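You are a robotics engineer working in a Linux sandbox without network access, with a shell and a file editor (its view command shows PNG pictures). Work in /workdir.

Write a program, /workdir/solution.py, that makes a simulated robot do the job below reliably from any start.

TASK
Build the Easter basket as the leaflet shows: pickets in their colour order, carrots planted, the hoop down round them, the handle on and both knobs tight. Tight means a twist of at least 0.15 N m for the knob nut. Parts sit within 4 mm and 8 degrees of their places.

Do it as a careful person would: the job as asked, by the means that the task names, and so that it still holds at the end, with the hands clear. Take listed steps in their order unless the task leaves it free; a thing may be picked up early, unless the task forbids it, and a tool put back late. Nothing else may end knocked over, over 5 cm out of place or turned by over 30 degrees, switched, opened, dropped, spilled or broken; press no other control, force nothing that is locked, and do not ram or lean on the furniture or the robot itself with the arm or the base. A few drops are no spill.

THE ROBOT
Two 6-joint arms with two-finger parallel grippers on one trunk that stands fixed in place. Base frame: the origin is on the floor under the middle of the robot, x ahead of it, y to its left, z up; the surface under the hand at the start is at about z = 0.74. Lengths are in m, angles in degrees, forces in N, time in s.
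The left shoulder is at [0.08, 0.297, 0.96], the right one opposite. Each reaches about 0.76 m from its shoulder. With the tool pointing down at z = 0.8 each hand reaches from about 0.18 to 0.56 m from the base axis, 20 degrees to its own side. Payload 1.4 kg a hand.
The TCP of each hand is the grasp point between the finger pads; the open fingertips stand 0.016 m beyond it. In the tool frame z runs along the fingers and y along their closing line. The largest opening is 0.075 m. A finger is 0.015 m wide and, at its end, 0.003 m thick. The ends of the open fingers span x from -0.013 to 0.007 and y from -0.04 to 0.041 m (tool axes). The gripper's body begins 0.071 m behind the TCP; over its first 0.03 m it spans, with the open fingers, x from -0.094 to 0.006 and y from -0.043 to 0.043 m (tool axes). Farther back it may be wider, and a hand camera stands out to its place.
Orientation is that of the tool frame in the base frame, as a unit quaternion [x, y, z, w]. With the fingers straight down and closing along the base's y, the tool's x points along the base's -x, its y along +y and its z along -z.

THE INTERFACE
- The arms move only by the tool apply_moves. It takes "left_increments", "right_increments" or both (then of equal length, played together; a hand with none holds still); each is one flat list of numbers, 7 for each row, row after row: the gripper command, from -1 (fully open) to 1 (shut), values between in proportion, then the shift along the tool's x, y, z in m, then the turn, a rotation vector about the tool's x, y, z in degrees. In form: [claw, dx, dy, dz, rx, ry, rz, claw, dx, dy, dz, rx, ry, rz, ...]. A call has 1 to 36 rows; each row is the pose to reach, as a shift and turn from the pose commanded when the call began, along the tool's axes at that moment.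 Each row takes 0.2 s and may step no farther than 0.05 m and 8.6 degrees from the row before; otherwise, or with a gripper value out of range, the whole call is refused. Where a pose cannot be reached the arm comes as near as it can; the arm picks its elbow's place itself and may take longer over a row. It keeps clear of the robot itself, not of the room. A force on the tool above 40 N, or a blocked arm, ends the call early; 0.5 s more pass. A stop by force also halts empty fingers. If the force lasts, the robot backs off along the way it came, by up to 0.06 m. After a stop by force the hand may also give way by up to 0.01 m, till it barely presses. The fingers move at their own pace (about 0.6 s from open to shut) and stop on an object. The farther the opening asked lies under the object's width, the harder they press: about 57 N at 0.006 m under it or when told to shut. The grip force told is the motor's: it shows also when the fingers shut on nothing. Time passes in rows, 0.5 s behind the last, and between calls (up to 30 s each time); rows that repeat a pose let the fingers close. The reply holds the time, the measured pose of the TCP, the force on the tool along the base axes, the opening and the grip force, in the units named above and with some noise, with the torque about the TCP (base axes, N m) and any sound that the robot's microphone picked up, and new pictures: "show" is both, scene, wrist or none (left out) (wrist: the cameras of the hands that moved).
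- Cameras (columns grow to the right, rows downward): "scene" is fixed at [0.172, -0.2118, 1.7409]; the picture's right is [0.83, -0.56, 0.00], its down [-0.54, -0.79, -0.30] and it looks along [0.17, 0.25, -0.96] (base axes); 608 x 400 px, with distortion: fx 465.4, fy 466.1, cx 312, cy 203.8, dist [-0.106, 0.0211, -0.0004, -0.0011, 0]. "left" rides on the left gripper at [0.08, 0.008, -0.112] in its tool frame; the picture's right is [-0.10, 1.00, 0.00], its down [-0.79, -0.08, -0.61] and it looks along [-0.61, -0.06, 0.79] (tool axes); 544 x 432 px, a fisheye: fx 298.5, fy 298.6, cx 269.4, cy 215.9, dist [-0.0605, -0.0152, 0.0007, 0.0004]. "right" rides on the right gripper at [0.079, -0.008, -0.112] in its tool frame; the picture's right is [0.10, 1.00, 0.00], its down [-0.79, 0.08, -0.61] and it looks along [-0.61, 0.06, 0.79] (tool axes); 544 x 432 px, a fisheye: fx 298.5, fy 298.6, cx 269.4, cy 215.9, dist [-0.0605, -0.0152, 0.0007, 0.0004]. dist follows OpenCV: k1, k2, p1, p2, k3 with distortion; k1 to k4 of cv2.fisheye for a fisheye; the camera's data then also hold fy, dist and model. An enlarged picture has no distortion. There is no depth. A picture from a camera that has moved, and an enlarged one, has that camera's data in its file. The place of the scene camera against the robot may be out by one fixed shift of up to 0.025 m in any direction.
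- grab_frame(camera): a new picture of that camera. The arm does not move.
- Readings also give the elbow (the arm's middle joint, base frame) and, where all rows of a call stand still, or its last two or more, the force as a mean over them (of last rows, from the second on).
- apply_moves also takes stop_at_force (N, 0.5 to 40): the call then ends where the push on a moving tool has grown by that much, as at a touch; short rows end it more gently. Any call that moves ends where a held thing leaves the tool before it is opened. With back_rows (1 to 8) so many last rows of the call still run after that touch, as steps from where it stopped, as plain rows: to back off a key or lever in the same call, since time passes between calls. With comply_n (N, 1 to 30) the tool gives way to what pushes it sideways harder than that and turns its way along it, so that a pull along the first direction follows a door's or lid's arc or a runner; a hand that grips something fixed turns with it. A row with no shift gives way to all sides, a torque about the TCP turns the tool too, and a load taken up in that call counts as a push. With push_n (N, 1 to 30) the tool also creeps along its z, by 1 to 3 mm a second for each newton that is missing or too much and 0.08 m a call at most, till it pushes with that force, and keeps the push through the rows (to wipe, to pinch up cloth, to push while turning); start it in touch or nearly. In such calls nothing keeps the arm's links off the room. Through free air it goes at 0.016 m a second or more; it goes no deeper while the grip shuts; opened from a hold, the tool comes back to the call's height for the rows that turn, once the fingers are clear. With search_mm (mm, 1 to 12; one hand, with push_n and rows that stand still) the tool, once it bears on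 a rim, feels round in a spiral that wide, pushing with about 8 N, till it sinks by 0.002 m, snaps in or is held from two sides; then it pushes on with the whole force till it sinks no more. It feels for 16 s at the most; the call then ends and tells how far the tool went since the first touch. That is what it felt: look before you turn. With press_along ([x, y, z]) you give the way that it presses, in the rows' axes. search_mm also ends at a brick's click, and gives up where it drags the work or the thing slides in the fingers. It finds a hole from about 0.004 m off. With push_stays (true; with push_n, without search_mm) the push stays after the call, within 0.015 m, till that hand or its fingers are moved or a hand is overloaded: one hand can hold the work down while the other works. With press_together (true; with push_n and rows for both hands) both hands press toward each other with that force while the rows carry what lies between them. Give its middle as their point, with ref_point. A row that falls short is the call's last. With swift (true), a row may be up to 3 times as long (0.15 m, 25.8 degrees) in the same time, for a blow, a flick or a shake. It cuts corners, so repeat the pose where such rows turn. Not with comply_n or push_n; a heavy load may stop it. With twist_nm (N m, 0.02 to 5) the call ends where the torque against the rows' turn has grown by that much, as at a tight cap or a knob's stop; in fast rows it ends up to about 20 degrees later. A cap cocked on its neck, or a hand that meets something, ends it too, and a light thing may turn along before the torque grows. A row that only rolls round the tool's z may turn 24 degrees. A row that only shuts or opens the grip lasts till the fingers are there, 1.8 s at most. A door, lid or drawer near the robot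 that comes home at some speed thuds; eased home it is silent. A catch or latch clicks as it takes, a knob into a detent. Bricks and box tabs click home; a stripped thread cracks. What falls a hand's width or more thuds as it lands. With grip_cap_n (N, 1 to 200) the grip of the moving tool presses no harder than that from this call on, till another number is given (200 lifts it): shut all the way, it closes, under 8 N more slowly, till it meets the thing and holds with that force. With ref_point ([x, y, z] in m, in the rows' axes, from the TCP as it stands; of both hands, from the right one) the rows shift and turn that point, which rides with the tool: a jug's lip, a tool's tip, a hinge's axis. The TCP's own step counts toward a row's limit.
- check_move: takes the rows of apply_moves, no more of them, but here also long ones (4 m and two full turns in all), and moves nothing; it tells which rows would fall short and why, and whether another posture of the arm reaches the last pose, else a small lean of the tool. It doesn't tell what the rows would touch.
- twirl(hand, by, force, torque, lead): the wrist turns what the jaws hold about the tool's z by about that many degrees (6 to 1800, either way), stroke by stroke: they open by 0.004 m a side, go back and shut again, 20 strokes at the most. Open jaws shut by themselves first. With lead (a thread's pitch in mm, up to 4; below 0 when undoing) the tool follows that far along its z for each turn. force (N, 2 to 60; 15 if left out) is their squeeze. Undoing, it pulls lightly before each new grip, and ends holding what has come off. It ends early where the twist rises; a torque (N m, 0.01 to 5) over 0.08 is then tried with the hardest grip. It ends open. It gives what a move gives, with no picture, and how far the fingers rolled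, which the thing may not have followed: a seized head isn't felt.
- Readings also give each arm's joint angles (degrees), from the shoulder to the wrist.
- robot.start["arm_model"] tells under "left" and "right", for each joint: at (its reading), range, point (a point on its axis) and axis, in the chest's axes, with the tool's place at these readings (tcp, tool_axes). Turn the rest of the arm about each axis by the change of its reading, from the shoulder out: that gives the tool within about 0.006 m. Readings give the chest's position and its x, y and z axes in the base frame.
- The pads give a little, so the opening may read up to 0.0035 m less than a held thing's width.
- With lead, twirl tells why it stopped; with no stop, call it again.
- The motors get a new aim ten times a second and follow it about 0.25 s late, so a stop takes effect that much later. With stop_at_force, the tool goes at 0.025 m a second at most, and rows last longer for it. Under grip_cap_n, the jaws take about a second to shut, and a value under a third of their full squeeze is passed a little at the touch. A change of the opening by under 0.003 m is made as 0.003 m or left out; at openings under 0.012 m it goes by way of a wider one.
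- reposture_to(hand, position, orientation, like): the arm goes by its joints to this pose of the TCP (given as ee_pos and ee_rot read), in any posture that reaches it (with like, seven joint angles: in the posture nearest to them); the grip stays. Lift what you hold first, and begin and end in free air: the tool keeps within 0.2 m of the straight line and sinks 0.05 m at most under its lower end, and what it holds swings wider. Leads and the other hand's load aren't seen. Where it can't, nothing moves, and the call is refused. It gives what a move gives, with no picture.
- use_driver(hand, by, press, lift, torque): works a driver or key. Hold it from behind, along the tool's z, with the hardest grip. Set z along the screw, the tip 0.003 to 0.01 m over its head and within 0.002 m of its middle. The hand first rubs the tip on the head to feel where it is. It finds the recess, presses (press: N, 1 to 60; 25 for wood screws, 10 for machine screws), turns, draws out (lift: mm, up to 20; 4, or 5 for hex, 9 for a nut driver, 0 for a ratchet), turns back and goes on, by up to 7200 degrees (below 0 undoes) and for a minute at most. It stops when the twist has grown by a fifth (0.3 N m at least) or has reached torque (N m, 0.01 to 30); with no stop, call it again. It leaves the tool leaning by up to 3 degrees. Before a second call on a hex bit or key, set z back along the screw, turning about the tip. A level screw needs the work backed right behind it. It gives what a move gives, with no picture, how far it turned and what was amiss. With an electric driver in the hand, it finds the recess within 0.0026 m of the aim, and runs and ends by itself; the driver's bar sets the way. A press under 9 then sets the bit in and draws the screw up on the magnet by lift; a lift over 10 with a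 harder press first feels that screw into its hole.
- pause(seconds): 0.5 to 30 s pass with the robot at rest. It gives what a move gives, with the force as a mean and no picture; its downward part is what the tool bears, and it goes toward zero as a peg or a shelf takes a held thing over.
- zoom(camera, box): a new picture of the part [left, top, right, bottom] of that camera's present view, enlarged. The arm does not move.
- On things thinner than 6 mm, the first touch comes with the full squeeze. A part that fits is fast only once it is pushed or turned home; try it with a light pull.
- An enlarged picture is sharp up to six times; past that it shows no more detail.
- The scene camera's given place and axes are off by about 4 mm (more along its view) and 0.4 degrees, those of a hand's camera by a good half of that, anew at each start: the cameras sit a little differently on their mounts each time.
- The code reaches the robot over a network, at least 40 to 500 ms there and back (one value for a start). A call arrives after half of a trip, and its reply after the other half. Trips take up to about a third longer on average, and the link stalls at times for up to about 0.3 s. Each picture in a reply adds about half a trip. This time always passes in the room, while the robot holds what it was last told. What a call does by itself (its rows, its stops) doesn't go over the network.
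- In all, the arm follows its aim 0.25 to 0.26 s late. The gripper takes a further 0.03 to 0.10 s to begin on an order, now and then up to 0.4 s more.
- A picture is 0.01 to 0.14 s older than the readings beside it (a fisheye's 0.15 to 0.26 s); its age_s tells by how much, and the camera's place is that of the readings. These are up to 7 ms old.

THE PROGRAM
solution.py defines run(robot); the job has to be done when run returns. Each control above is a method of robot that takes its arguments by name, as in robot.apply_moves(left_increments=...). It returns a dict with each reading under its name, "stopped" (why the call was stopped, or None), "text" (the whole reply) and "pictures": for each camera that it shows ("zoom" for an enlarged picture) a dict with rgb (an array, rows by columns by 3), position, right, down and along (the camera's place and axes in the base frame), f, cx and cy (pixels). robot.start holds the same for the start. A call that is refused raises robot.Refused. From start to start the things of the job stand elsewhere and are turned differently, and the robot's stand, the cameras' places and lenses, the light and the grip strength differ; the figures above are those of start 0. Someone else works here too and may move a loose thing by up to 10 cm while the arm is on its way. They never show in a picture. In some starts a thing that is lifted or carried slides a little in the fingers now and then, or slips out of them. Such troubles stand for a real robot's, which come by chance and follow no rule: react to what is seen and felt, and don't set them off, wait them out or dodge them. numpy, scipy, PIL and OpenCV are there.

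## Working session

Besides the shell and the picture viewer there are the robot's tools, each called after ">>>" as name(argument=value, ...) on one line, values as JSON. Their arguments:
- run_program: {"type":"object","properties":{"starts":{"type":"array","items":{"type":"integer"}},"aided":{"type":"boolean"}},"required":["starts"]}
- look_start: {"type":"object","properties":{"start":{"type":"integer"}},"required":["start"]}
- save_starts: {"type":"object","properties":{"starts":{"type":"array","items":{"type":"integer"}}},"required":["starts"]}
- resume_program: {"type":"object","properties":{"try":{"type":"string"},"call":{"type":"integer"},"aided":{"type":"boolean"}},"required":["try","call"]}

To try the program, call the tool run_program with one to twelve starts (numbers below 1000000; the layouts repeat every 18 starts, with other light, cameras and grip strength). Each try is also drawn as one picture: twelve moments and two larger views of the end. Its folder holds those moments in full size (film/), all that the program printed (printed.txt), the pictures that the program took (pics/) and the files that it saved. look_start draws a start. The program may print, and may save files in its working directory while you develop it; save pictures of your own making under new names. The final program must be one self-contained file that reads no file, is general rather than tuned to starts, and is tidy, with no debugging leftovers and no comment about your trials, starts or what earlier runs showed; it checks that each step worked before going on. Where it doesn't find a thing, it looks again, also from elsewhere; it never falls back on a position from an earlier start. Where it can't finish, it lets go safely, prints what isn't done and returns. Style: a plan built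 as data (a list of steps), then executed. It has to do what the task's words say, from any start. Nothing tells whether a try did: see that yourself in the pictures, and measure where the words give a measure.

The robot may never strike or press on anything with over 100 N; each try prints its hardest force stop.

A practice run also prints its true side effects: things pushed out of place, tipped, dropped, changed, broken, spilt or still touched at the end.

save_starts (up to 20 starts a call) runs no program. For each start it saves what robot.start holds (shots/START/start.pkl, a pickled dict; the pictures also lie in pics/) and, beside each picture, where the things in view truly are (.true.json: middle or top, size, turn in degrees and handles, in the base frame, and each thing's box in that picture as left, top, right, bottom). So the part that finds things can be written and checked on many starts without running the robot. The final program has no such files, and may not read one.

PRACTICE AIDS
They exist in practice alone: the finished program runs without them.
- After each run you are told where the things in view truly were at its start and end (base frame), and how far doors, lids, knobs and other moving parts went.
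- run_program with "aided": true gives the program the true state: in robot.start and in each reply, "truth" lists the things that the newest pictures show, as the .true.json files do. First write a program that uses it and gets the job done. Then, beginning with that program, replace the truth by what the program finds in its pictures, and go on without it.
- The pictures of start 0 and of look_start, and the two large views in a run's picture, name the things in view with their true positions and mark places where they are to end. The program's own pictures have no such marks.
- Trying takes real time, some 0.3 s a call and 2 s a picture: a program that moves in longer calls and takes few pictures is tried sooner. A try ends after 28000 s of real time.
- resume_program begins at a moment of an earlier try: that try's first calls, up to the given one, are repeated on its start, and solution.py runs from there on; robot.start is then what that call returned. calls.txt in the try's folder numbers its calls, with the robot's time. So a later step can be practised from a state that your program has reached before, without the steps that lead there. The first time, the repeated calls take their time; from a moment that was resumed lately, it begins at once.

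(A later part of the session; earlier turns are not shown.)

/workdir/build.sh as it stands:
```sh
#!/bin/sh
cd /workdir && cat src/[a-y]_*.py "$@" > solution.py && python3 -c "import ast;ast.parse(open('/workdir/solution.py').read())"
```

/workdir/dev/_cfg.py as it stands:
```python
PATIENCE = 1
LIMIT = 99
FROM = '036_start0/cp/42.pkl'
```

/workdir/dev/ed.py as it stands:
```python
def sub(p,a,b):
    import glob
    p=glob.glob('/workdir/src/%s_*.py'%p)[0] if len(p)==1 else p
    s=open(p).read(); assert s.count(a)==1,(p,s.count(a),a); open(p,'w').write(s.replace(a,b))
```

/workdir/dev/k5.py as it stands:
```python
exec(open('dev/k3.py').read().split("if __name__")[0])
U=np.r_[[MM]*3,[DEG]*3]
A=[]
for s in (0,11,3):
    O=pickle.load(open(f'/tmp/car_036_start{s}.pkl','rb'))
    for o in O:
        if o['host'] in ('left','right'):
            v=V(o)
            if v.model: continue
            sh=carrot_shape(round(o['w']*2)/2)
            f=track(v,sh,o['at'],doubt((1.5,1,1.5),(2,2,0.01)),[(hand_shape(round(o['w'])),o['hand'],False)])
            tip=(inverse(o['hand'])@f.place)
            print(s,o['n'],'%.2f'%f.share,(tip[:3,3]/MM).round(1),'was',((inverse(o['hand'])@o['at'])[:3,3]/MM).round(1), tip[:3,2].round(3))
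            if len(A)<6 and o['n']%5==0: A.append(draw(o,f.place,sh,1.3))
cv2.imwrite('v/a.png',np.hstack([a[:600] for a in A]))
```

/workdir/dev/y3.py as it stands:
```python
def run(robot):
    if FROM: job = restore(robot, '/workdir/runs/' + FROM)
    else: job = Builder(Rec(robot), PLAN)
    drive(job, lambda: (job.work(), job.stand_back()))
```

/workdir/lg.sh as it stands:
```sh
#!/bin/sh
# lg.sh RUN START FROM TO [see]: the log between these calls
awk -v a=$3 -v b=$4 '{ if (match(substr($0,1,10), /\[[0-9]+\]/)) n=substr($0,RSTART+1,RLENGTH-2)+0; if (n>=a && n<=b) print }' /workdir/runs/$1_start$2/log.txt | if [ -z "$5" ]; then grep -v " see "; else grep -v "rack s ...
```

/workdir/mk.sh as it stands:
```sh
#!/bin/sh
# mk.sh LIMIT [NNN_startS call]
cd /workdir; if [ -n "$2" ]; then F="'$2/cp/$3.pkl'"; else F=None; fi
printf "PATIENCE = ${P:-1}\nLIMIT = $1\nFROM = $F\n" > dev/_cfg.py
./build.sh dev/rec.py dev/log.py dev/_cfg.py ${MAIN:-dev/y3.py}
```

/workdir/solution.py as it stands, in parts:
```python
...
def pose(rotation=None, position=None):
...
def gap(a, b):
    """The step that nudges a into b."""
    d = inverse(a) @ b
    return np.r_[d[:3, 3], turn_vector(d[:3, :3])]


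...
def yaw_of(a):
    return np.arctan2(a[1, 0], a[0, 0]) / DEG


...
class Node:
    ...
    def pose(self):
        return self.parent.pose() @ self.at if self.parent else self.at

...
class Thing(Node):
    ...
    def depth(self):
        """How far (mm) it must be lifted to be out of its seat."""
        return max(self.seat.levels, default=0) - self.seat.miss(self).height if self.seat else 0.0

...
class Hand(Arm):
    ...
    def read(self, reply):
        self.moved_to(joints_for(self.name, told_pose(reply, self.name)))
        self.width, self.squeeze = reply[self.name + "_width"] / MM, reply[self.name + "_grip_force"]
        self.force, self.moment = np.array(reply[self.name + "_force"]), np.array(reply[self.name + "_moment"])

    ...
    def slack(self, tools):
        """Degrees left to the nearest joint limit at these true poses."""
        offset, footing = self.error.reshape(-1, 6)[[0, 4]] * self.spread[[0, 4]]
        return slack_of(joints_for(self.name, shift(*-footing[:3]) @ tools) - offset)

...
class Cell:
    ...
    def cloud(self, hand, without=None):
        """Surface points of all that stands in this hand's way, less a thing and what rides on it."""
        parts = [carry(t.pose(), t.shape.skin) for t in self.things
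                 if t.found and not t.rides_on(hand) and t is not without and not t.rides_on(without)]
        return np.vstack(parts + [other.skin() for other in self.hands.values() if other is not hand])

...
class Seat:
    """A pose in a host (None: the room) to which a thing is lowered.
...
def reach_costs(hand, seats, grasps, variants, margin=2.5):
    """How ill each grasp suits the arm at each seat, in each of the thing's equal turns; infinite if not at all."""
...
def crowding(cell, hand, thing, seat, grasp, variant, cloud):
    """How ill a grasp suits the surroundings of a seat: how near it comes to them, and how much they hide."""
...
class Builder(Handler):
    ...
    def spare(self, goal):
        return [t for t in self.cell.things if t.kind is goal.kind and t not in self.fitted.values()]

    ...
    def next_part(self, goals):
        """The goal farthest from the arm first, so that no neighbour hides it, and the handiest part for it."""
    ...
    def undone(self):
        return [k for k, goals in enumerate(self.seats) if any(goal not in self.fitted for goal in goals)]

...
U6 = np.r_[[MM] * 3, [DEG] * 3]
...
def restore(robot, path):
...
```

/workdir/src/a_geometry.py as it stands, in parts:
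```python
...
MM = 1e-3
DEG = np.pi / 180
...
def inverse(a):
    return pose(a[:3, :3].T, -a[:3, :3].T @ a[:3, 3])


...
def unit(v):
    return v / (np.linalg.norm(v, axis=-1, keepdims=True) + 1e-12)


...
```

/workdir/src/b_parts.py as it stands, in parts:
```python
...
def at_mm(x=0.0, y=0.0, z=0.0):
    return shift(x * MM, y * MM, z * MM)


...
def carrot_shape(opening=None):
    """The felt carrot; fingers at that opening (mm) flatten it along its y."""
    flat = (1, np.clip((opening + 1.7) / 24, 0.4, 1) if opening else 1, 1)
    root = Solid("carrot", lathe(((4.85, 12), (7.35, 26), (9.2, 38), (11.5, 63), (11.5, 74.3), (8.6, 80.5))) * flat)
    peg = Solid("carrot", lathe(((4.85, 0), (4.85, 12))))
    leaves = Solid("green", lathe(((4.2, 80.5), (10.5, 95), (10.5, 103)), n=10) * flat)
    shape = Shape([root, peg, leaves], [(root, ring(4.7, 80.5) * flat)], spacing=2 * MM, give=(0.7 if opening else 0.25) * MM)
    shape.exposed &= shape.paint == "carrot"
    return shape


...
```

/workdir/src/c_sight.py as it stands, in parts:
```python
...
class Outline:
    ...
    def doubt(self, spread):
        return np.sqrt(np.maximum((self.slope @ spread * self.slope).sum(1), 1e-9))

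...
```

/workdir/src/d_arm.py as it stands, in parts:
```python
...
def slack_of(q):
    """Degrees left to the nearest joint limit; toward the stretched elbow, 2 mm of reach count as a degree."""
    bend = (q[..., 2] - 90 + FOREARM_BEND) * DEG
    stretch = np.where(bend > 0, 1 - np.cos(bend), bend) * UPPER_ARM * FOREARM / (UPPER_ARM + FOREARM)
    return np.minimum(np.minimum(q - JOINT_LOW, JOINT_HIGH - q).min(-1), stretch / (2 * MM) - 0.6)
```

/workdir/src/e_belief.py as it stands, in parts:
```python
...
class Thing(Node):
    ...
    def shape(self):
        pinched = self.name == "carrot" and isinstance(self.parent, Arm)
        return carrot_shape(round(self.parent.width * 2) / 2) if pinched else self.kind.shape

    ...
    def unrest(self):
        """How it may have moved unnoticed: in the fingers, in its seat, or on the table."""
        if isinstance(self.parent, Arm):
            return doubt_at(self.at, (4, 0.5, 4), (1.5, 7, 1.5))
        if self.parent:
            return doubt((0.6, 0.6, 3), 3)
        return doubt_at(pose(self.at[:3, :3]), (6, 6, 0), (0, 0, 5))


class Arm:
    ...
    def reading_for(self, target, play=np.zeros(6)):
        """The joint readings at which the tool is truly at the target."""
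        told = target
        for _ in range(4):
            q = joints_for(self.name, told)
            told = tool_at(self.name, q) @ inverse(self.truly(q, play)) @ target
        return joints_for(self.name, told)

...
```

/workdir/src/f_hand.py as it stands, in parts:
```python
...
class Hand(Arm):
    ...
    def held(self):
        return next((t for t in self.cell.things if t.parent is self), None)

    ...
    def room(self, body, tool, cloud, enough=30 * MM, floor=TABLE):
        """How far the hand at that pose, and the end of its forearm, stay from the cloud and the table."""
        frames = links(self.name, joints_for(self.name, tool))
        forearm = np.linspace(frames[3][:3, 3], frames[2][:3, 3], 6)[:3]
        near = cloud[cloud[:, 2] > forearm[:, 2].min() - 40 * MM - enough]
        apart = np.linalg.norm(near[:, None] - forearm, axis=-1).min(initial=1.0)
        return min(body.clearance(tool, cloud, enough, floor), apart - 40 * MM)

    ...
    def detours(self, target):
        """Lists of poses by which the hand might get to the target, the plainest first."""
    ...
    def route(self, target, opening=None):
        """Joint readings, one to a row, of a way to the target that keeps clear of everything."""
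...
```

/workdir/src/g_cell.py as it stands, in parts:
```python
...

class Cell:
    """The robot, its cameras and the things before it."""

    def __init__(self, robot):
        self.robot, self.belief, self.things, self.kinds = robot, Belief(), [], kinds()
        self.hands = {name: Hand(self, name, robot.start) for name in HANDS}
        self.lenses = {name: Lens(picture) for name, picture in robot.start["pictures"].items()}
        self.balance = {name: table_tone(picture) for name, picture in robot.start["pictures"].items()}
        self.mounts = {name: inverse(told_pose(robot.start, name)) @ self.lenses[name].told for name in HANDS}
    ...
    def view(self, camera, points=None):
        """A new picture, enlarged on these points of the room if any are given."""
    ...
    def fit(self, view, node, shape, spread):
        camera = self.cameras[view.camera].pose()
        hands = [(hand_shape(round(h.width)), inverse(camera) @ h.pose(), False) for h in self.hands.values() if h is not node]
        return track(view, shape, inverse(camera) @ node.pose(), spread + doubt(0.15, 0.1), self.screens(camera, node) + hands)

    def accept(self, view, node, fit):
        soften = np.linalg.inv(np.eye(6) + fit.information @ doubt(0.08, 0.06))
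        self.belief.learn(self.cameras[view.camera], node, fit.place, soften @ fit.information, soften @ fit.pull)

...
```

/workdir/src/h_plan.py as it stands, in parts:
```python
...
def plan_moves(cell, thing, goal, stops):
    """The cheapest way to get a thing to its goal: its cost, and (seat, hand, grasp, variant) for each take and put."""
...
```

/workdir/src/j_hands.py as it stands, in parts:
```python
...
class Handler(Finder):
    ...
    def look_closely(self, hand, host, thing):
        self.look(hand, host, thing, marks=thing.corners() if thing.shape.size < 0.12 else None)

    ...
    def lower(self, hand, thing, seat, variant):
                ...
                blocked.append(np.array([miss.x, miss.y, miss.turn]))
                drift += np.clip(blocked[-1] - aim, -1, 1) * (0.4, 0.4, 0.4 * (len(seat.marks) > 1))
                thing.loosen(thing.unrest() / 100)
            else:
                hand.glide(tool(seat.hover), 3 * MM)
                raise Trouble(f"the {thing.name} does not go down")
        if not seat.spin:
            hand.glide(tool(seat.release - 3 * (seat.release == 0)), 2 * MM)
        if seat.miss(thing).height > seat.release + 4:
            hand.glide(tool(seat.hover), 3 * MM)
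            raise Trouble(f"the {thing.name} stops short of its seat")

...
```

View /workdir/v/a.png

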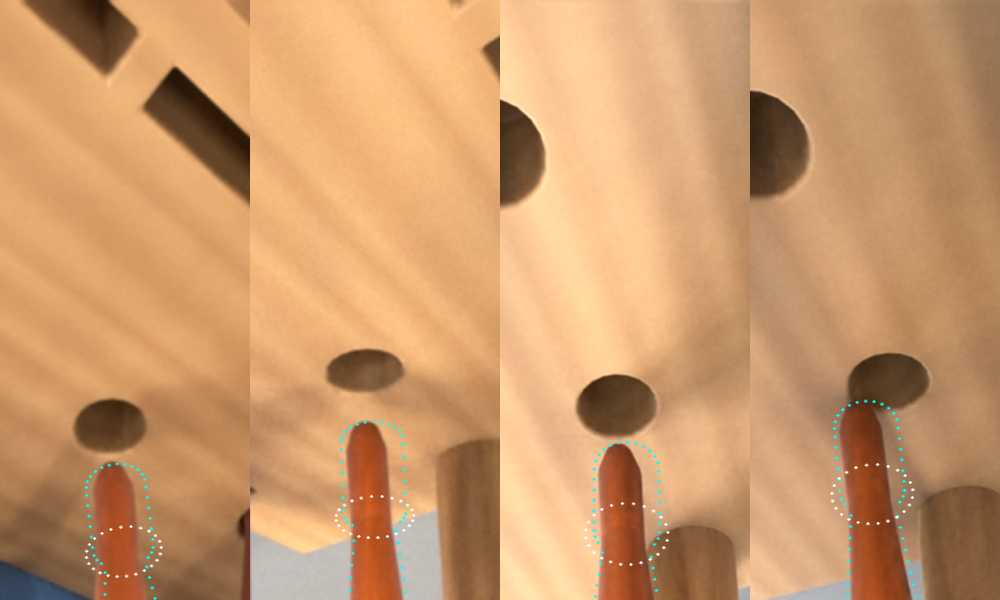

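```bash
cd /workdir && sed -i 's/peg = Solid("carrot", lathe(((4.85, 0), (4.85, 12))))/peg = Solid("carrot", lathe(((4.85, 0), (4.85, 12))) * flat)/' src/b_parts.py && sed -i 's/doubt((1.5,1,1.5),(2,2,0.01))/doubt((2,1,2),(1,2,0.01))/' dev/k5.py && python3 dev/k5.py | head -70
```

```text
0 147 0.89 [40.6 -0.5 56.6] was [41.4 -0.3 53.6] [-0.588  0.015 -0.809]
0 151 0.96 [41.7 -0.5 52.5] was [41.5 -0.5 53.4] [-0.649  0.016 -0.761]
0 154 0.89 [41.6 -0.4 52.8] was [41.4 -0.5 53.6] [-0.638  0.011 -0.77 ]
0 159 0.90 [42.8 -0.2 52. ] was [42.5 -0.3 53.2] [-0.654  0.009 -0.757]
0 166 0.89 [42.8 -0.1 52.1] was [42.6 -0.2 53.4] [-0.649  0.008 -0.76 ]
0 173 0.93 [43.1 -0.1 51.6] was [42.7 -0.1 53.2] [-0.66   0.008 -0.752]
0 191 0.89 [41.4 -0.1 56.6] was [41.1 -0.3 58.9] [-0.59   0.007 -0.807]
0 195 0.96 [41.4 -0.2 57.5] was [41.2 -0.3 58.5] [-0.618  0.002 -0.786]
11 157 0.91 [41.9  0.3 58.9] was [42.3  0.4 54.5] [-0.622  0.005 -0.783]
11 161 0.91 [43.5  0.7 52.6] was [43.3  0.4 53.6] [-0.641 -0.006 -0.767]
11 164 0.88 [45.7  0.8 50.8] was [45.3  0.6 52.6] [-0.657 -0.001 -0.754]
11 183 0.84 [50.1  0.9 48.4] was [50.6  0.9 45.7] [-0.797 -0.007 -0.605]
11 187 0.89 [51.1  1.1 42.8] was [50.7  0.9 45.1] [-0.798 -0.006 -0.602]
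11 190 0.89 [51.2  1.1 42.7] was [50.8  1.  45. ] [-0.797 -0.006 -0.603]
11 209 0.90 [10.8 -1.2 70.9] was [10.8 -0.9 71.1] [-0.168  0.019 -0.986]
11 213 0.99 [11.1 -0.7 69.4] was [11.1 -0.7 69.3] [-0.242  0.008 -0.97 ]
11 229 0.89 [10.1  1.2 70.5] was [10.3  1.2 70. ] [-0.175 -0.019 -0.984]
11 233 0.23 [10.   0.8 70. ] was [10.3  1.2 70.1] [-0.137 -0.036 -0.99 ]
3 121 0.93 [42.4  1.6 55.2] was [43.2  1.8 50.9] [-0.607 -0.016 -0.795]
3 125 0.90 [43.9  1.7 48.2] was [43.3  1.6 50.7] [-0.655 -0.019 -0.755]
3 128 0.93 [48.2  0.  38. ] was [47.9 -0.1 39.8] [-0.711  0.011 -0.703]
3 134 0.59 [-41.7  -7.3 208. ] was [-41.8  -7.  208.8] [-0.432 -0.09  -0.897]
3 135 0.92 [52.  -2.5 39.6] was [51.7 -2.7 41.8] [-0.771  0.044 -0.636]
3 142 0.27 [-46.8  -9.2 207.6] was [-46.7  -8.5 208.2] [-0.412  0.004 -0.911]
3 143 0.89 [51.5 -2.9 45.2] was [51.1 -3.1 47.4] [-0.781  0.041 -0.624]
3 159 0.97 [41.   1.6 56.4] was [42.1  1.9 50.8] [-0.611 -0.018 -0.791]
3 163 0.94 [42.7  1.9 49. ] was [42.2  1.9 50.6] [-0.632 -0.018 -0.775]
3 166 0.92 [44.1  1.5 47.9] was [43.7  1.5 49.7] [-0.643 -0.01  -0.766]
```

View /workdir/v/a.png

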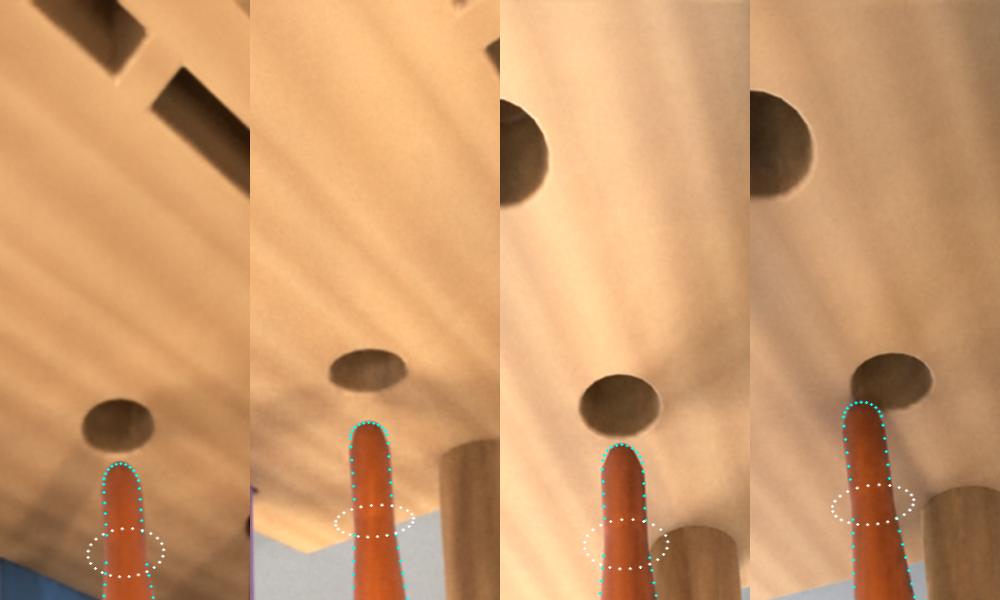

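```bash
cd /workdir && python3 - <<'EOF'
import sys; sys.path.insert(0,'dev')
from ed import sub
sub('e', "return doubt((0.6, 0.6, 3), 3)", "return doubt((0.3, 0.3, 0.5), (3, 3, 1))")
sub('g', '''        soften = np.linalg.inv(np.eye(6) + fit.information @ doubt(0.08, 0.06))
''', '''        """Learn from a fit. A hand's camera hardly tells how far off a small thing in its own fingers is."""
        floor = doubt(0.08, 0.06)
        if node.parent is self.hands.get(view.camera, self) and node.shape.size < SMALL:
            sight = unit(inverse(fit.place)[:3, 3])
            vague = np.array([np.r_[sight * 15 * MM, 0, 0, 0], np.r_[0, 0, 0, np.cross(sight, (0, 0, 10 * DEG))]])
            floor = floor + vague.T @ vague
        soften = np.linalg.inv(np.eye(6) + fit.information @ floor)
''')
sub('g', '''class Cell:''', '''SMALL = 0.12


class Cell:''')
sub('j', "thing.shape.size < 0.12", "thing.shape.size < SMALL")
sub('j', "seat.release + 4:", "seat.release + 6.5:")
EOF
./lg.sh 036 8 44 56; echo; ./lg.sh 036 8 125 135; echo; ./lg.sh 036 0 205 240; ls runs/036_start8/cp runs/036_start2/cp runs/036_start4/cp runs/036_start11/cp | tr '\n' ' '
```

```text
[46] t76 l glide z94.5 err [2. 0.1 9.3 -0.4 -0.1 -0.] F [2.6 -0.8 5.9] w 4.2 58.7
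 BLOCKED 4 [0.4 -2.2 0.1] aim [0. -0.2 0.]
[47] t78 l glide z110.5 err [1.2 0.1 0.2 0.1 -0. -0.] F [3.4 -2.1 -0.4] w 4.2 59.1
[48] t79 l glide z94.5 err [1.4 -0.8 9.1 -0.7 0. 0.1] F [3.9 -2.5 7.1] w 4.2 58.9
 BLOCKED 5 [-0.5 -2. -0.] aim [-0.1 -0.1 0.]
[49] t81 l glide z110.5 err [-1.1 0.2 -2.4 0.4 0.3 0.3] F [-4.5 3.7 -1.3] w 4.2 58.8
[50] t82 l glide z94.5 err [0.2 -0.3 -1.3 -0.2 0. 0.1] F [4. -2.8 -0.2] w 4.2 58.4
[51] t84 l glide z87.5 err [-0.5 0.4 2.8 0.1 0.1 0.] F [-3.5 2. 0.] w 4.2 59.0
 miss [0.3 0.7 -0.2 0.1 -0.1]
[53] t86 l grip 19 F [-0.4 1. 0.4] w 19.0 0.1
[54] t88 l glide z127.9 err [-0.4 1.5 -5.4 0.4 0.1 -0.2] F [2.1 -1.9 -0.7] w 19.0 0.1
Trying again: no way to bring the pink picket.
CHECKPOINT 55 fitted 0 real 92
== TAKE left base tilt 20 [0.491 -0.004 0.74]
[56] t95 r travel [0.25 -0.45 1.] err [1.5 0.6 0. 0.2 0.1 0.1] F [-1.9 2.1 -0.8] w 74.9 0.1

[125] t210 l travel [0.421 0.01 0.857] err [-0.6 2. 0.4 -0.2 -0.1 -0.1] F [-4.2 2.7 -0.5] w 4.2 58.7
[127] t211 l glide z114.0 err [-1.2 0.3 1.3 0.2 0.2 0.1] F [-1.2 0.9 1.7] w 4.2 59.2
[129] t213 l glide z93.1 err [0.2 -0.6 0.5 0.2 -0.2 0.1] F [-0.6 1.7 0.7] w 4.2 59.0
[130] t215 l glide z86.1 err [0.2 -1. 1.3 0.1 -0. -0.1] F [-1.2 1.1 2.6] w 4.2 58.9
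 miss [-1. 0. -1.7 0.1 0.]
[132] t217 l grip 19 F [-1.5 0.7 -0.1] w 19.0 0.1
[133] t220 l glide z125.0 err [0.8 0.2 -2.1 0.4 0.3 -0.1] F [-1.7 0. -2.2] w 19.0 0.0
FITTED ('blue picket', array([0. , 0.1, -0. , 0.5, 0.9]))
CHECKPOINT 134 fitted 2 real 222
Trying again: no way to bring the yellow picket.
CHECKPOINT 134 fitted 2 real 225
Trying again: no way to bring the yellow picket.
CHECKPOINT 134 fitted 2 real 227
Trying again: no way to bring the yellow picket.
CHECKPOINT 134 fitted 2 real 229
Trying again: no way to bring the yellow picket.
[135] t235 l travel [0.25 0.45 1.] err [1.2 -0.9 0.7 0.1 -0.2 0.2] F [0.3 -1. -0.7] w 19.0 0.0

[206] t361 l glide z84.5 err [1.6 0. 1.3 0.2 0.1 0.4] F [3.7 1.6 -1.8] w 36.5 0.0
[208] t363 l glide z76.5 err [-0.6 -0.2 -0.9 0.2 -0.1 -0.1] F [0.5 1. 1.7] w 36.5 0.1
[210] t365 l glide z76.5 err [1. -0.7 0.4 0.1 0.1 0.1] F [-0.2 -0.6 -2.4] w 36.5 0.0
[211] t367 l grip 10 F [-0.4 -1.6 -0.2] w 12.8 22.0
[212] t369 l glide z99.7 err [1. -0.2 0.7 -0. 0. 0.3] F [1.2 -1.1 -2.8] w 12.8 22.6
== LOWER left carrot carrot rack [0.25 0.106 0.746]
[214] t373 l travel [0.251 0.108 0.841] err [-0.1 -0.3 -1.5 -0. 0. -0.1] F [-1.8 -1.9 1.7] w 12.8 22.1
[216] t376 l glide z99.6 err [-1.1 0.8 -1.2 0. 0.4 -0.1] F [0.3 0.3 -2.6] w 12.8 22.3
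[218] t379 l glide z77.6 err [0.9 2.2 0.4 -0.3 0.3 -0.6] F [0.1 3.2 2.3] w 12.8 21.9
[219] t380 l glide z69.9 err [0.8 -2. 6.1 -0.1 -1.5 -0.] F [-1.9 4.1 8.5] w 12.8 22.3
 miss [-3.6 -1.1 2.8 1.5 0.]
[221] t382 l grip 36 F [1.2 -1.1 -0.4] w 37.0 0.1
[222] t385 l glide z94.8 err [-0.7 -0.6 0.6 0.2 0. 0.4] F [-0.2 -0.5 -2.4] w 37.0 0.1
== TAKE left carrot tilt 70 [0.249 0.104 0.749]
[224] t389 l travel [0.252 0.137 0.83] err [-0.8 -0.1 0.6 0.3 0.8 0.2] F [-2.4 -2.2 1.3] w 37.0 0.0
[226] t391 l glide z82.9 err [-1.8 -0.1 -0. 0.1 0.3 -0.2] F [1.4 1.5 0.4] w 37.0 0.1
[228] t393 l glide z76.0 err [-1.5 1. -0.1 0.2 -0.3 -0.5] F [0.6 1.1 2.] w 37.0 0.1
[230] t395 l glide z76.0 err [2.3 0.3 -0.1 0.1 -0.1 0.6] F [-1.5 -1.6 3.4] w 37.0 0.1
[231] t397 l grip 10 F [-0.4 -1.2 1.6] w 13.0 26.8
[232] t399 l glide z99.5 err [1.4 0.8 0.7 -0.4 -0.2 0.5] F [-0.1 -1.1 -3.1] w 13.0 26.0
== LOWER left carrot base [0.461 -0.026 0.746]
Trying again: no free way.
CHECKPOINT 233 fitted 5 real 382
== TAKE left carrot tilt 40 [0.5 -0.034 0.75]
[234] t415 l travel [0.483 0.012 0.858] err [2.7 0.6 2.9 -0.4 -0.4 0.2] F [-0.2 0.2 1.6] w 37.0 0.2
[236] t419 l glide z91.5 err [0.7 -0.9 -1.1 -0. 0. 0.2] F [-3.1 2.8 1.] w 37.0 0.0
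[238] t421 l glide z78.6 err [-1. 1.2 1.1 -0.1 -0.1 0.3] F [-3.2 1.8 1.4] w 37.0 0.0
[240] t424 l glide z76.6 err [0.9 0.2 1.6 -0.4 -0.5 0.4] F [-4.3 2.7 1.6] w 37.0 0.1
runs/036_start11/cp: 102.pkl 121.pkl 145.pkl 172.pkl 19.pkl 198.pkl 219.pkl 239.pkl 305.pkl 331.pkl 364.pkl 37.pkl 65.pkl  runs/036_start2/cp: 121.pkl 143.pkl 176.pkl 19.pkl 212.pkl 229.pkl 246.pkl 39.pkl 63.pkl 94.pkl  runs/036_start4/cp: 121.pkl 161.pkl 19.pkl 194.pkl 218.pkl 265.pkl 57.pkl 78.pkl 97.pkl  runs/036_start8/cp: 114.pkl 134.pkl 19.pkl 55.pkl 92.pkl 
```

```bash
cd /workdir && cat dev/q1.py dev/y2.py dev/t6.py
```

```text
import sys, os; os.makedirs('/tmp/q', exist_ok=True); os.chdir('/tmp/q')
exec(open('/workdir/solution.py').read())
class R: start = {}; Refused = Exception
for f in sys.argv[1:]:
    job = restore(R, '/workdir/runs/' + f); b = job.base
    builtins.print(f, b.pose()[:3, 3], 'lean', lean_of(b.pose()), (np.sqrt(np.diag(job.cell.belief.expect(None, b)[1])) / U6).round(2))
    for h in job.hands: builtins.print(h.name, h.error.reshape(-1, 6).round(1).tolist())
import types
def fake(s):
    """a Handler on a start's readings, with things at their true places"""
    r = types.SimpleNamespace(start=pickle.load(open(f'/workdir/shots/{s}/start.pkl', 'rb')))
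    from ts import truth
    f = JOB(r); T = truth(s)
    for t, n in zip(f.loose, ('base', 'rack', 'crack', 'hoop', 'handle', 'nut0', 'nut1')): t.put(None, T[n], doubt(1, 1))
    for t in f.cell.things[2:]: t.found = True
    todo = list(f.pickets)
    for seat, c in zip(f.rack_slots, ("yellow", "blue", "yellow", "blue", "lilac", "pink", "pink", "lilac")):
        p = next(p for p in todo if p.name.startswith(c)); todo.remove(p); f.settle(p, seat)
    f.cell.note_ground(*f.loose)
    for h in f.hands: h.moved_to(joints_for(h.name, shift(0.25, 0.45 * h.side, 1.0) @ grasp_frame(30 * h.side)))
    return f
from dv import *
exec(open('dev/y2.py').read()); JOB=lambda r:Builder(r,PLAN)
for s in map(int,sys.argv[1:]):
    f=fake(s); t=time.time(); out=[]
    for k,(step,goals) in enumerate(zip(PLAN,f.seats)):
        need=goals+(f.seats[5] if k==4 else [])
        st=f.station(need,f.seats[k+1+(k==4):])
        if st:
            c,m=f.moves_for(f.base,st); out.append('[B %s%.1f %.2f %.2f %.0f]'%(m[0][1].name[0],c,*st.at[:2,3],yaw_of(st.at))); f.base.at=st.at@m[1][3]@inverse(m[0][3])
        if k==0: f.face_away()
        while todo:=[g for g in goals if g not in f.fitted]:
            g,th=f.next_part(todo); c,m=f.moves_for(th,g)
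            out.append(''.join(x[1].name[0].upper() if x[2].rough else x[1].name[0] for x in m[::2])+'%.0f'%c); f.settle(th,g); f.fitted[g]=th
        out.append('|')
    print(s,' '.join(out),'%.0fs'%(time.time()-t),flush=True)
```

```bash
cd /workdir && P=3 ./mk.sh 99 && cat > dev/q2.py <<'EOF'
import sys, os; os.makedirs('/tmp/q', exist_ok=True); os.chdir('/tmp/q')
exec(open('/workdir/solution.py').read()); P=builtins.print
class R: start = {}; Refused = Exception
def why(job, th, seat, tag):
    G=th.kind.grasps; V=th.kind.variants
    for h in job.hands:
        c=reach_costs(h,[seat],G,V)[0]; cl=job.cell.cloud(h,th); out=[]
        for g in range(len(G)):
            vs=[v for v in range(len(V)) if np.isfinite(c[g,v])]
            if vs:
                cs=[c[g,v]+crowding(job.cell,h,th,seat,G[g],V[v],cl) for v in vs]
                out.append('%d%s:%.1f'%(g,'*'*G[g].rough,min(cs)))
        P('  ',tag,h.name,' '.join(out))
for f in sys.argv[1:]:
    job = restore(R, '/workdir/runs/' + f); b = job.base
    k=min(job.undone()); todo=[g for g in job.seats[k] if g not in job.fitted]
    g,th=job.next_part(todo)
    P(f,'base',b.pose()[:2,3],'%.0f'%yaw_of(b.pose()),th.name,th.pose()[:3,3],'in',th.parent and th.parent.name,'goal',g.pose()[:3,3], [(t.name,t.pose()[:2,3].round(2).tolist(),round(yaw_of(t.pose()))) for t in job.loose[1:3]])
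    if th.parent in job.hands:
        h=th.parent; gr=copy.copy(h.grasp); gr.at=inverse(th.at); P('  held', (gap(h.grasp.at, gr.at)/U6).round(1), 'slack now', h.slack(h.pose()))
        P('  ', reach_costs(h,[g],[gr],th.kind.variants,0)[0,0].round(1), [round(crowding(job.cell,h,th,g,gr,v,job.cell.cloud(h,th)),1) for v in th.kind.variants])
    else:
        for t in job.spare(g): why(job,t,Seat(None,t.pose(),[t.depth()]),'from %s'%t.pose()[:2,3])
    why(job,th,g,'to')
EOF
python3 dev/q2.py 036_start8/cp/134.pkl 036_start2/cp/246.pkl 036_start4/cp/265.pkl 036_start11/cp/364.pkl 036_start0/cp/233.pkl 2>&1 | cut -c1-330
```

```text
036_start8/cp/134.pkl base [0.465 0.023] 89 yellow picket [0.43  0.191 0.746] in picket rack goal [0.423 0.039 0.747] [('picket rack', [0.5, 0.22], -1), ('carrot rack', [0.36, 0.16], -91)]
   from [0.43  0.191] left 0:1.0 1:0.8 2:0.6 3:0.4 4:0.3 5:0.4 6:0.3 7:0.5 8:0.7 9:0.9 10:1.1 11:1.3 12:1.5 13*:1.7 14*:0.9 15*:0.7 16*:0.9 17*:1.1 18*:1.4 19*:1.4 20*:2.5 21*:2.9 22*:4.7 26*:inf
   from [0.43  0.191] right 11:inf 12:inf 26*:inf
   from [0.474 0.191] left 0:2.3 1:0.8 2:0.6 3:0.4 4:0.3 5:0.3 6:1.6 7:2.2 8:2.9 9:3.6 10:4.1 11:4.8 12:5.3 13*:0.7 14*:0.4 15*:1.0 16*:1.7 17*:2.3 18*:3.1 19*:3.8 20*:4.8 21*:5.4 22*:5.6 26*:inf
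   from [0.474 0.191] right 26*:inf
   to left 2:inf 3:inf 4:inf 5:inf 6:inf 7:inf 8:inf 9:inf 10:inf 11:inf 12:inf 13*:inf 14*:inf 15*:inf 16*:inf 17*:inf 18*:inf 19*:inf 20*:inf 21*:inf 22*:inf 26*:inf
   to right 5:inf 6:inf 7:inf 8:inf 9:inf 10:inf 11:inf 12:inf 15*:inf 16*:inf 17*:inf 18*:inf 19*:inf 20*:inf 21*:inf 22*:inf 26*:inf
036_start2/cp/246.pkl base [ 0.414 -0.089] 98 carrot [ 0.418 -0.129  0.773] in right goal [ 0.42  -0.128  0.747] [('picket rack', [0.5, 0.13], 5), ('carrot rack', [0.22, 0.09], -88)]
  held [ 5.   0.3  0.7  0.4 -7.1 -0. ] slack now 42.914875654955516
   [0.  0.  0.4 inf inf inf inf inf inf inf inf inf 1.2 0.1 0.  0.  0.  0.  0.  0.  0.  0.  0.  0. ] [inf, inf, inf, inf, inf, inf, inf, inf, inf, inf, inf, inf, inf, inf, inf, inf, inf, inf, inf, inf, inf, inf, inf, inf]
   to left 0:inf 1:inf 2:inf 3:inf 4:inf 7:inf 8:inf 9:inf 10:inf 11:inf 12:inf
   to right 0:6.2 1:inf 2:inf 3:inf 4:inf 5:inf 6:6.6 7:inf 8:inf 9:inf 10:inf 11:inf 12:10.6
036_start4/cp/265.pkl base [0.501 0.101] -90 carrot [0.339 0.269 0.775] in left goal [0.501 0.141 0.747] [('picket rack', [0.53, 0.28], 1), ('carrot rack', [0.33, 0.21], 81)]
  held [ -6.1  -0.4   5.3   2.7 -23.9  -2.2] slack now 5.143703161651331
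   [inf inf inf inf inf inf inf inf inf inf inf inf inf inf inf inf inf inf inf inf inf inf inf inf] [inf, inf, inf, inf, inf, inf, inf, inf, inf, inf, inf, inf, inf, inf, inf, inf, inf, inf, inf, inf, inf, inf, inf, inf]
   to left 0:inf 1:inf 2:inf 3:inf 4:inf 5:inf 6:inf 7:inf 8:inf 9:inf 10:inf 11:4.3 12:inf
   to right 9:inf 10:inf 11:inf 12:inf
036_start11/cp/364.pkl base [ 0.407 -0.016] 0 carrot [0.34  0.22  0.781] in left goal [ 0.407 -0.016  0.747] [('picket rack', [0.52, 0.18], 7), ('carrot rack', [0.36, 0.19], -91)]
  held [ -7.1  -0.3   3.1  -0.9 -39.8   0.5] slack now 12.782145736072565
   [inf inf inf inf inf inf inf inf inf inf inf inf inf inf inf inf inf inf inf inf inf inf inf inf] [inf, inf, inf, inf, inf, inf, inf, inf, inf, inf, inf, inf, inf, inf, inf, inf, inf, inf, inf, inf, inf, inf, inf, inf]
   to left 0:inf 1:inf 2:inf 3:inf 4:inf 5:inf 6:inf 7:inf 8:inf 9:inf 10:inf 11:inf 12:inf
   to right 0:inf 1:inf 2:inf 3:inf 4:inf 5:inf 6:inf 7:6.1 8:6.9 9:inf 10:inf 11:inf 12:inf
036_start0/cp/233.pkl base [ 0.5   -0.034] -12 carrot [ 0.5   -0.034  0.75 ] in base goal [ 0.5   -0.034  0.747] [('picket rack', [0.45, 0.26], -3), ('carrot rack', [0.26, 0.16], 86)]
   from [0.255 0.111] left 0:4.0 1:5.2 2:4.8 3:2.6 4:1.3 5:0.6 6:0.1 7:0.4 8:0.7 9:1.0 10:1.4 11:1.7 12:2.1
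   from [0.255 0.111] right 0:inf 1:inf 2:inf 3:inf 4:inf 5:inf 6:inf 7:inf 8:inf 9:inf 10:inf 11:inf 12:inf
   from [ 0.5   -0.034] left 0:4.5 1:5.2 2:5.2 3:4.5 4:4.1 5:3.9 7:1.1 8:1.1 9:1.0 10:1.3 11:1.7 12:2.0
   from [ 0.5   -0.034] right 0:inf 1:inf 2:inf 3:inf 4:inf 7:2.3 8:2.1 9:4.4 10:6.4 11:inf 12:inf
   to left 0:5.7 1:6.0 2:7.2 3:inf 4:inf 7:4.8 8:2.7 9:1.9 10:1.8 11:2.0 12:2.4
   to right 0:inf 1:inf 2:inf 3:inf 4:inf 7:4.8 8:2.9 9:6.3 10:inf 11:inf 12:inf
```

```bash
cd /workdir && cat > dev/q3.py <<'EOF'
exec(open('/workdir/dev/q2.py').read().split('for f in sys')[0])
job = restore(R, '/workdir/runs/036_start0/cp/233.pkl'); h=job.hands[0]; th=h.held()
g=[g for g in job.seats[1] if abs(g.pose()[0,3]-0.461)<0.003][0]
c,m=plan_moves(job.cell,th,g,[]); P(c)
v=m[1][3]; tgt=at_mm(z=g.hover)@g.pose()@v@inverse(th.at)
P(h.q.round(), h.reading_for(tgt).round(), h.slack(tgt), h.slack(h.pose()))
body, cloud = h.body(), job.cell.cloud(h)
P([h.room(body,e,cloud) for e in (h.pose(),tgt)])
for vias in list(h.detours(tgt))[:10]:
    P(len(vias), [ '%.0f/%.0f'%(slack_of(h.reading_for(x)), h.room(body,x,cloud)*1e3) for x in vias])
try: P(len(h.route(tgt)))
except Trouble as e: P(e)
EOF
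python3 dev/q3.py; ./lg.sh 036 8 19 44 | grep -v BLOCK | head -24;
```

```text
6.573247183093234
[-12.   5. 155.   0. -67. -73.] [-50.  35. 126. -52.  37.  12.] 35.36282170047446 19.074123251163144
[np.float32(0.0134734735), np.float32(0.002073552)]
1 ['36/2']
4 ['21/28', '21/27', '42/3', '36/2']
5 ['21/27', '21/30', '49/10', '42/3', '36/2']
3 ['21/27', '40/2', '36/2']
5 ['21/27', '21/29', '44/5', '40/2', '36/2']
7 ['21/27', '21/30', '21/30', '51/20', '46/5', '41/2', '36/2']
9 ['21/27', '21/30', '21/30', '21/30', '51/22', '51/20', '47/5', '41/3', '36/2']
11 ['21/27', '21/30', '21/30', '21/30', '21/30', '51/29', '51/26', '51/20', '47/5', '41/3', '36/2']
13 ['21/27', '21/30', '21/30', '21/30', '21/30', '21/30', '51/30', '51/30', '51/28', '51/20', '47/5', '42/3', '36/2']
15 ['21/27', '21/30', '21/30', '21/30', '21/30', '21/30', '21/30', '51/30', '51/30', '51/30', '51/28', '51/20', '48/8', '42/3', '36/2']
no free way
[19] t33 l travel [0.25 0.45 1.] err [-0.1 0.3 1.8 -0.1 -0.4 -0.1] F [2.5 0.7 0.7] w 74.9 0.1
CHECKPOINT 19 fitted 0 real 32
== TAKE left pink picket tilt 10 [0.525 0.246 0.746]
[20] t38 l travel [0.525 0.254 0.866] err [3.8 2.7 1.2 -0.5 0.1 -0.1] F [1.7 -0.2 0.7] w 19.0 0.1
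[22] t40 l glide z126.2 err [0.3 1.2 0.9 0.2 0.2 -0.1] F [2.3 0. 0.9] w 19.0 0.0
[24] t42 l glide z106.8 err [1.2 -1. 1.8 -0.2 0.1 0.] F [0.5 0.3 0.9] w 19.0 0.1
[26] t44 l glide z89.1 err [1. -1.1 2.6 -0.4 0.1 0.2] F [1.3 -0.5 0.8] w 19.0 0.0
[28] t46 l glide z89.0 err [0.7 -1.2 1.8 -0.2 0.1 0.3] F [-1.3 -0.8 -0.1] w 19.0 0.0
[29] t47 l grip 0 F [-3.6 -0.6 0.2] w 4.2 59.2
[30] t50 l glide z117.2 err [-1.3 0.4 -3.8 0.4 0.1 0.1] F [0.1 -0.8 -2.] w 4.2 58.9
== LOWER left pink picket base [0.457 0.023 0.746]
[32] t57 l travel [0.457 0.024 0.859] err [0.4 -2.3 8.5 -1. -0.4 -0.1] F [-4.2 3.2 0.2] w 4.2 58.6
[34] t59 l glide z115.7 err [0.5 -1. 2.2 -0.6 0.1 0.3] F [0.2 -0.6 0.4] w 4.2 59.4
[36] t62 l glide z94.8 err [0.7 -0.3 9.4 -0.4 -0.1 0.2] F [1.7 -1.9 6.2] w 4.2 59.5
[37] t63 l glide z115.8 err [-1. 1. -4.5 0.3 0.2 -0.2] F [-3.5 2.1 -2.6] w 4.2 58.5
[39] t65 l glide z94.9 err [-1.8 2.3 8.8 0.3 0. -0.1] F [-1. 0.8 6.] w 4.2 59.2
[40] t66 l glide z110.9 err [0.6 -0.2 0.8 -0.1 0.1 0.1] F [-4.3 3. -0.5] w 4.2 58.6
[41] t68 l glide z94.9 err [0.8 -0.7 8.9 -0.3 -0.1 0.1] F [2.9 -2.4 6.5] w 4.2 58.8
[42] t70 l glide z115.9 err [-0.6 -0.3 -2.2 0.4 -0. 0.1] F [-1.4 1.1 -0.6] w 4.2 59.2
[43] t74 r travel [0.265 -0.078 0.949] err [0.5 -1.6 -1.2 -0. 0.1 0.3] F [2.3 1.3 -0.1] w 74.9 0.1
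```

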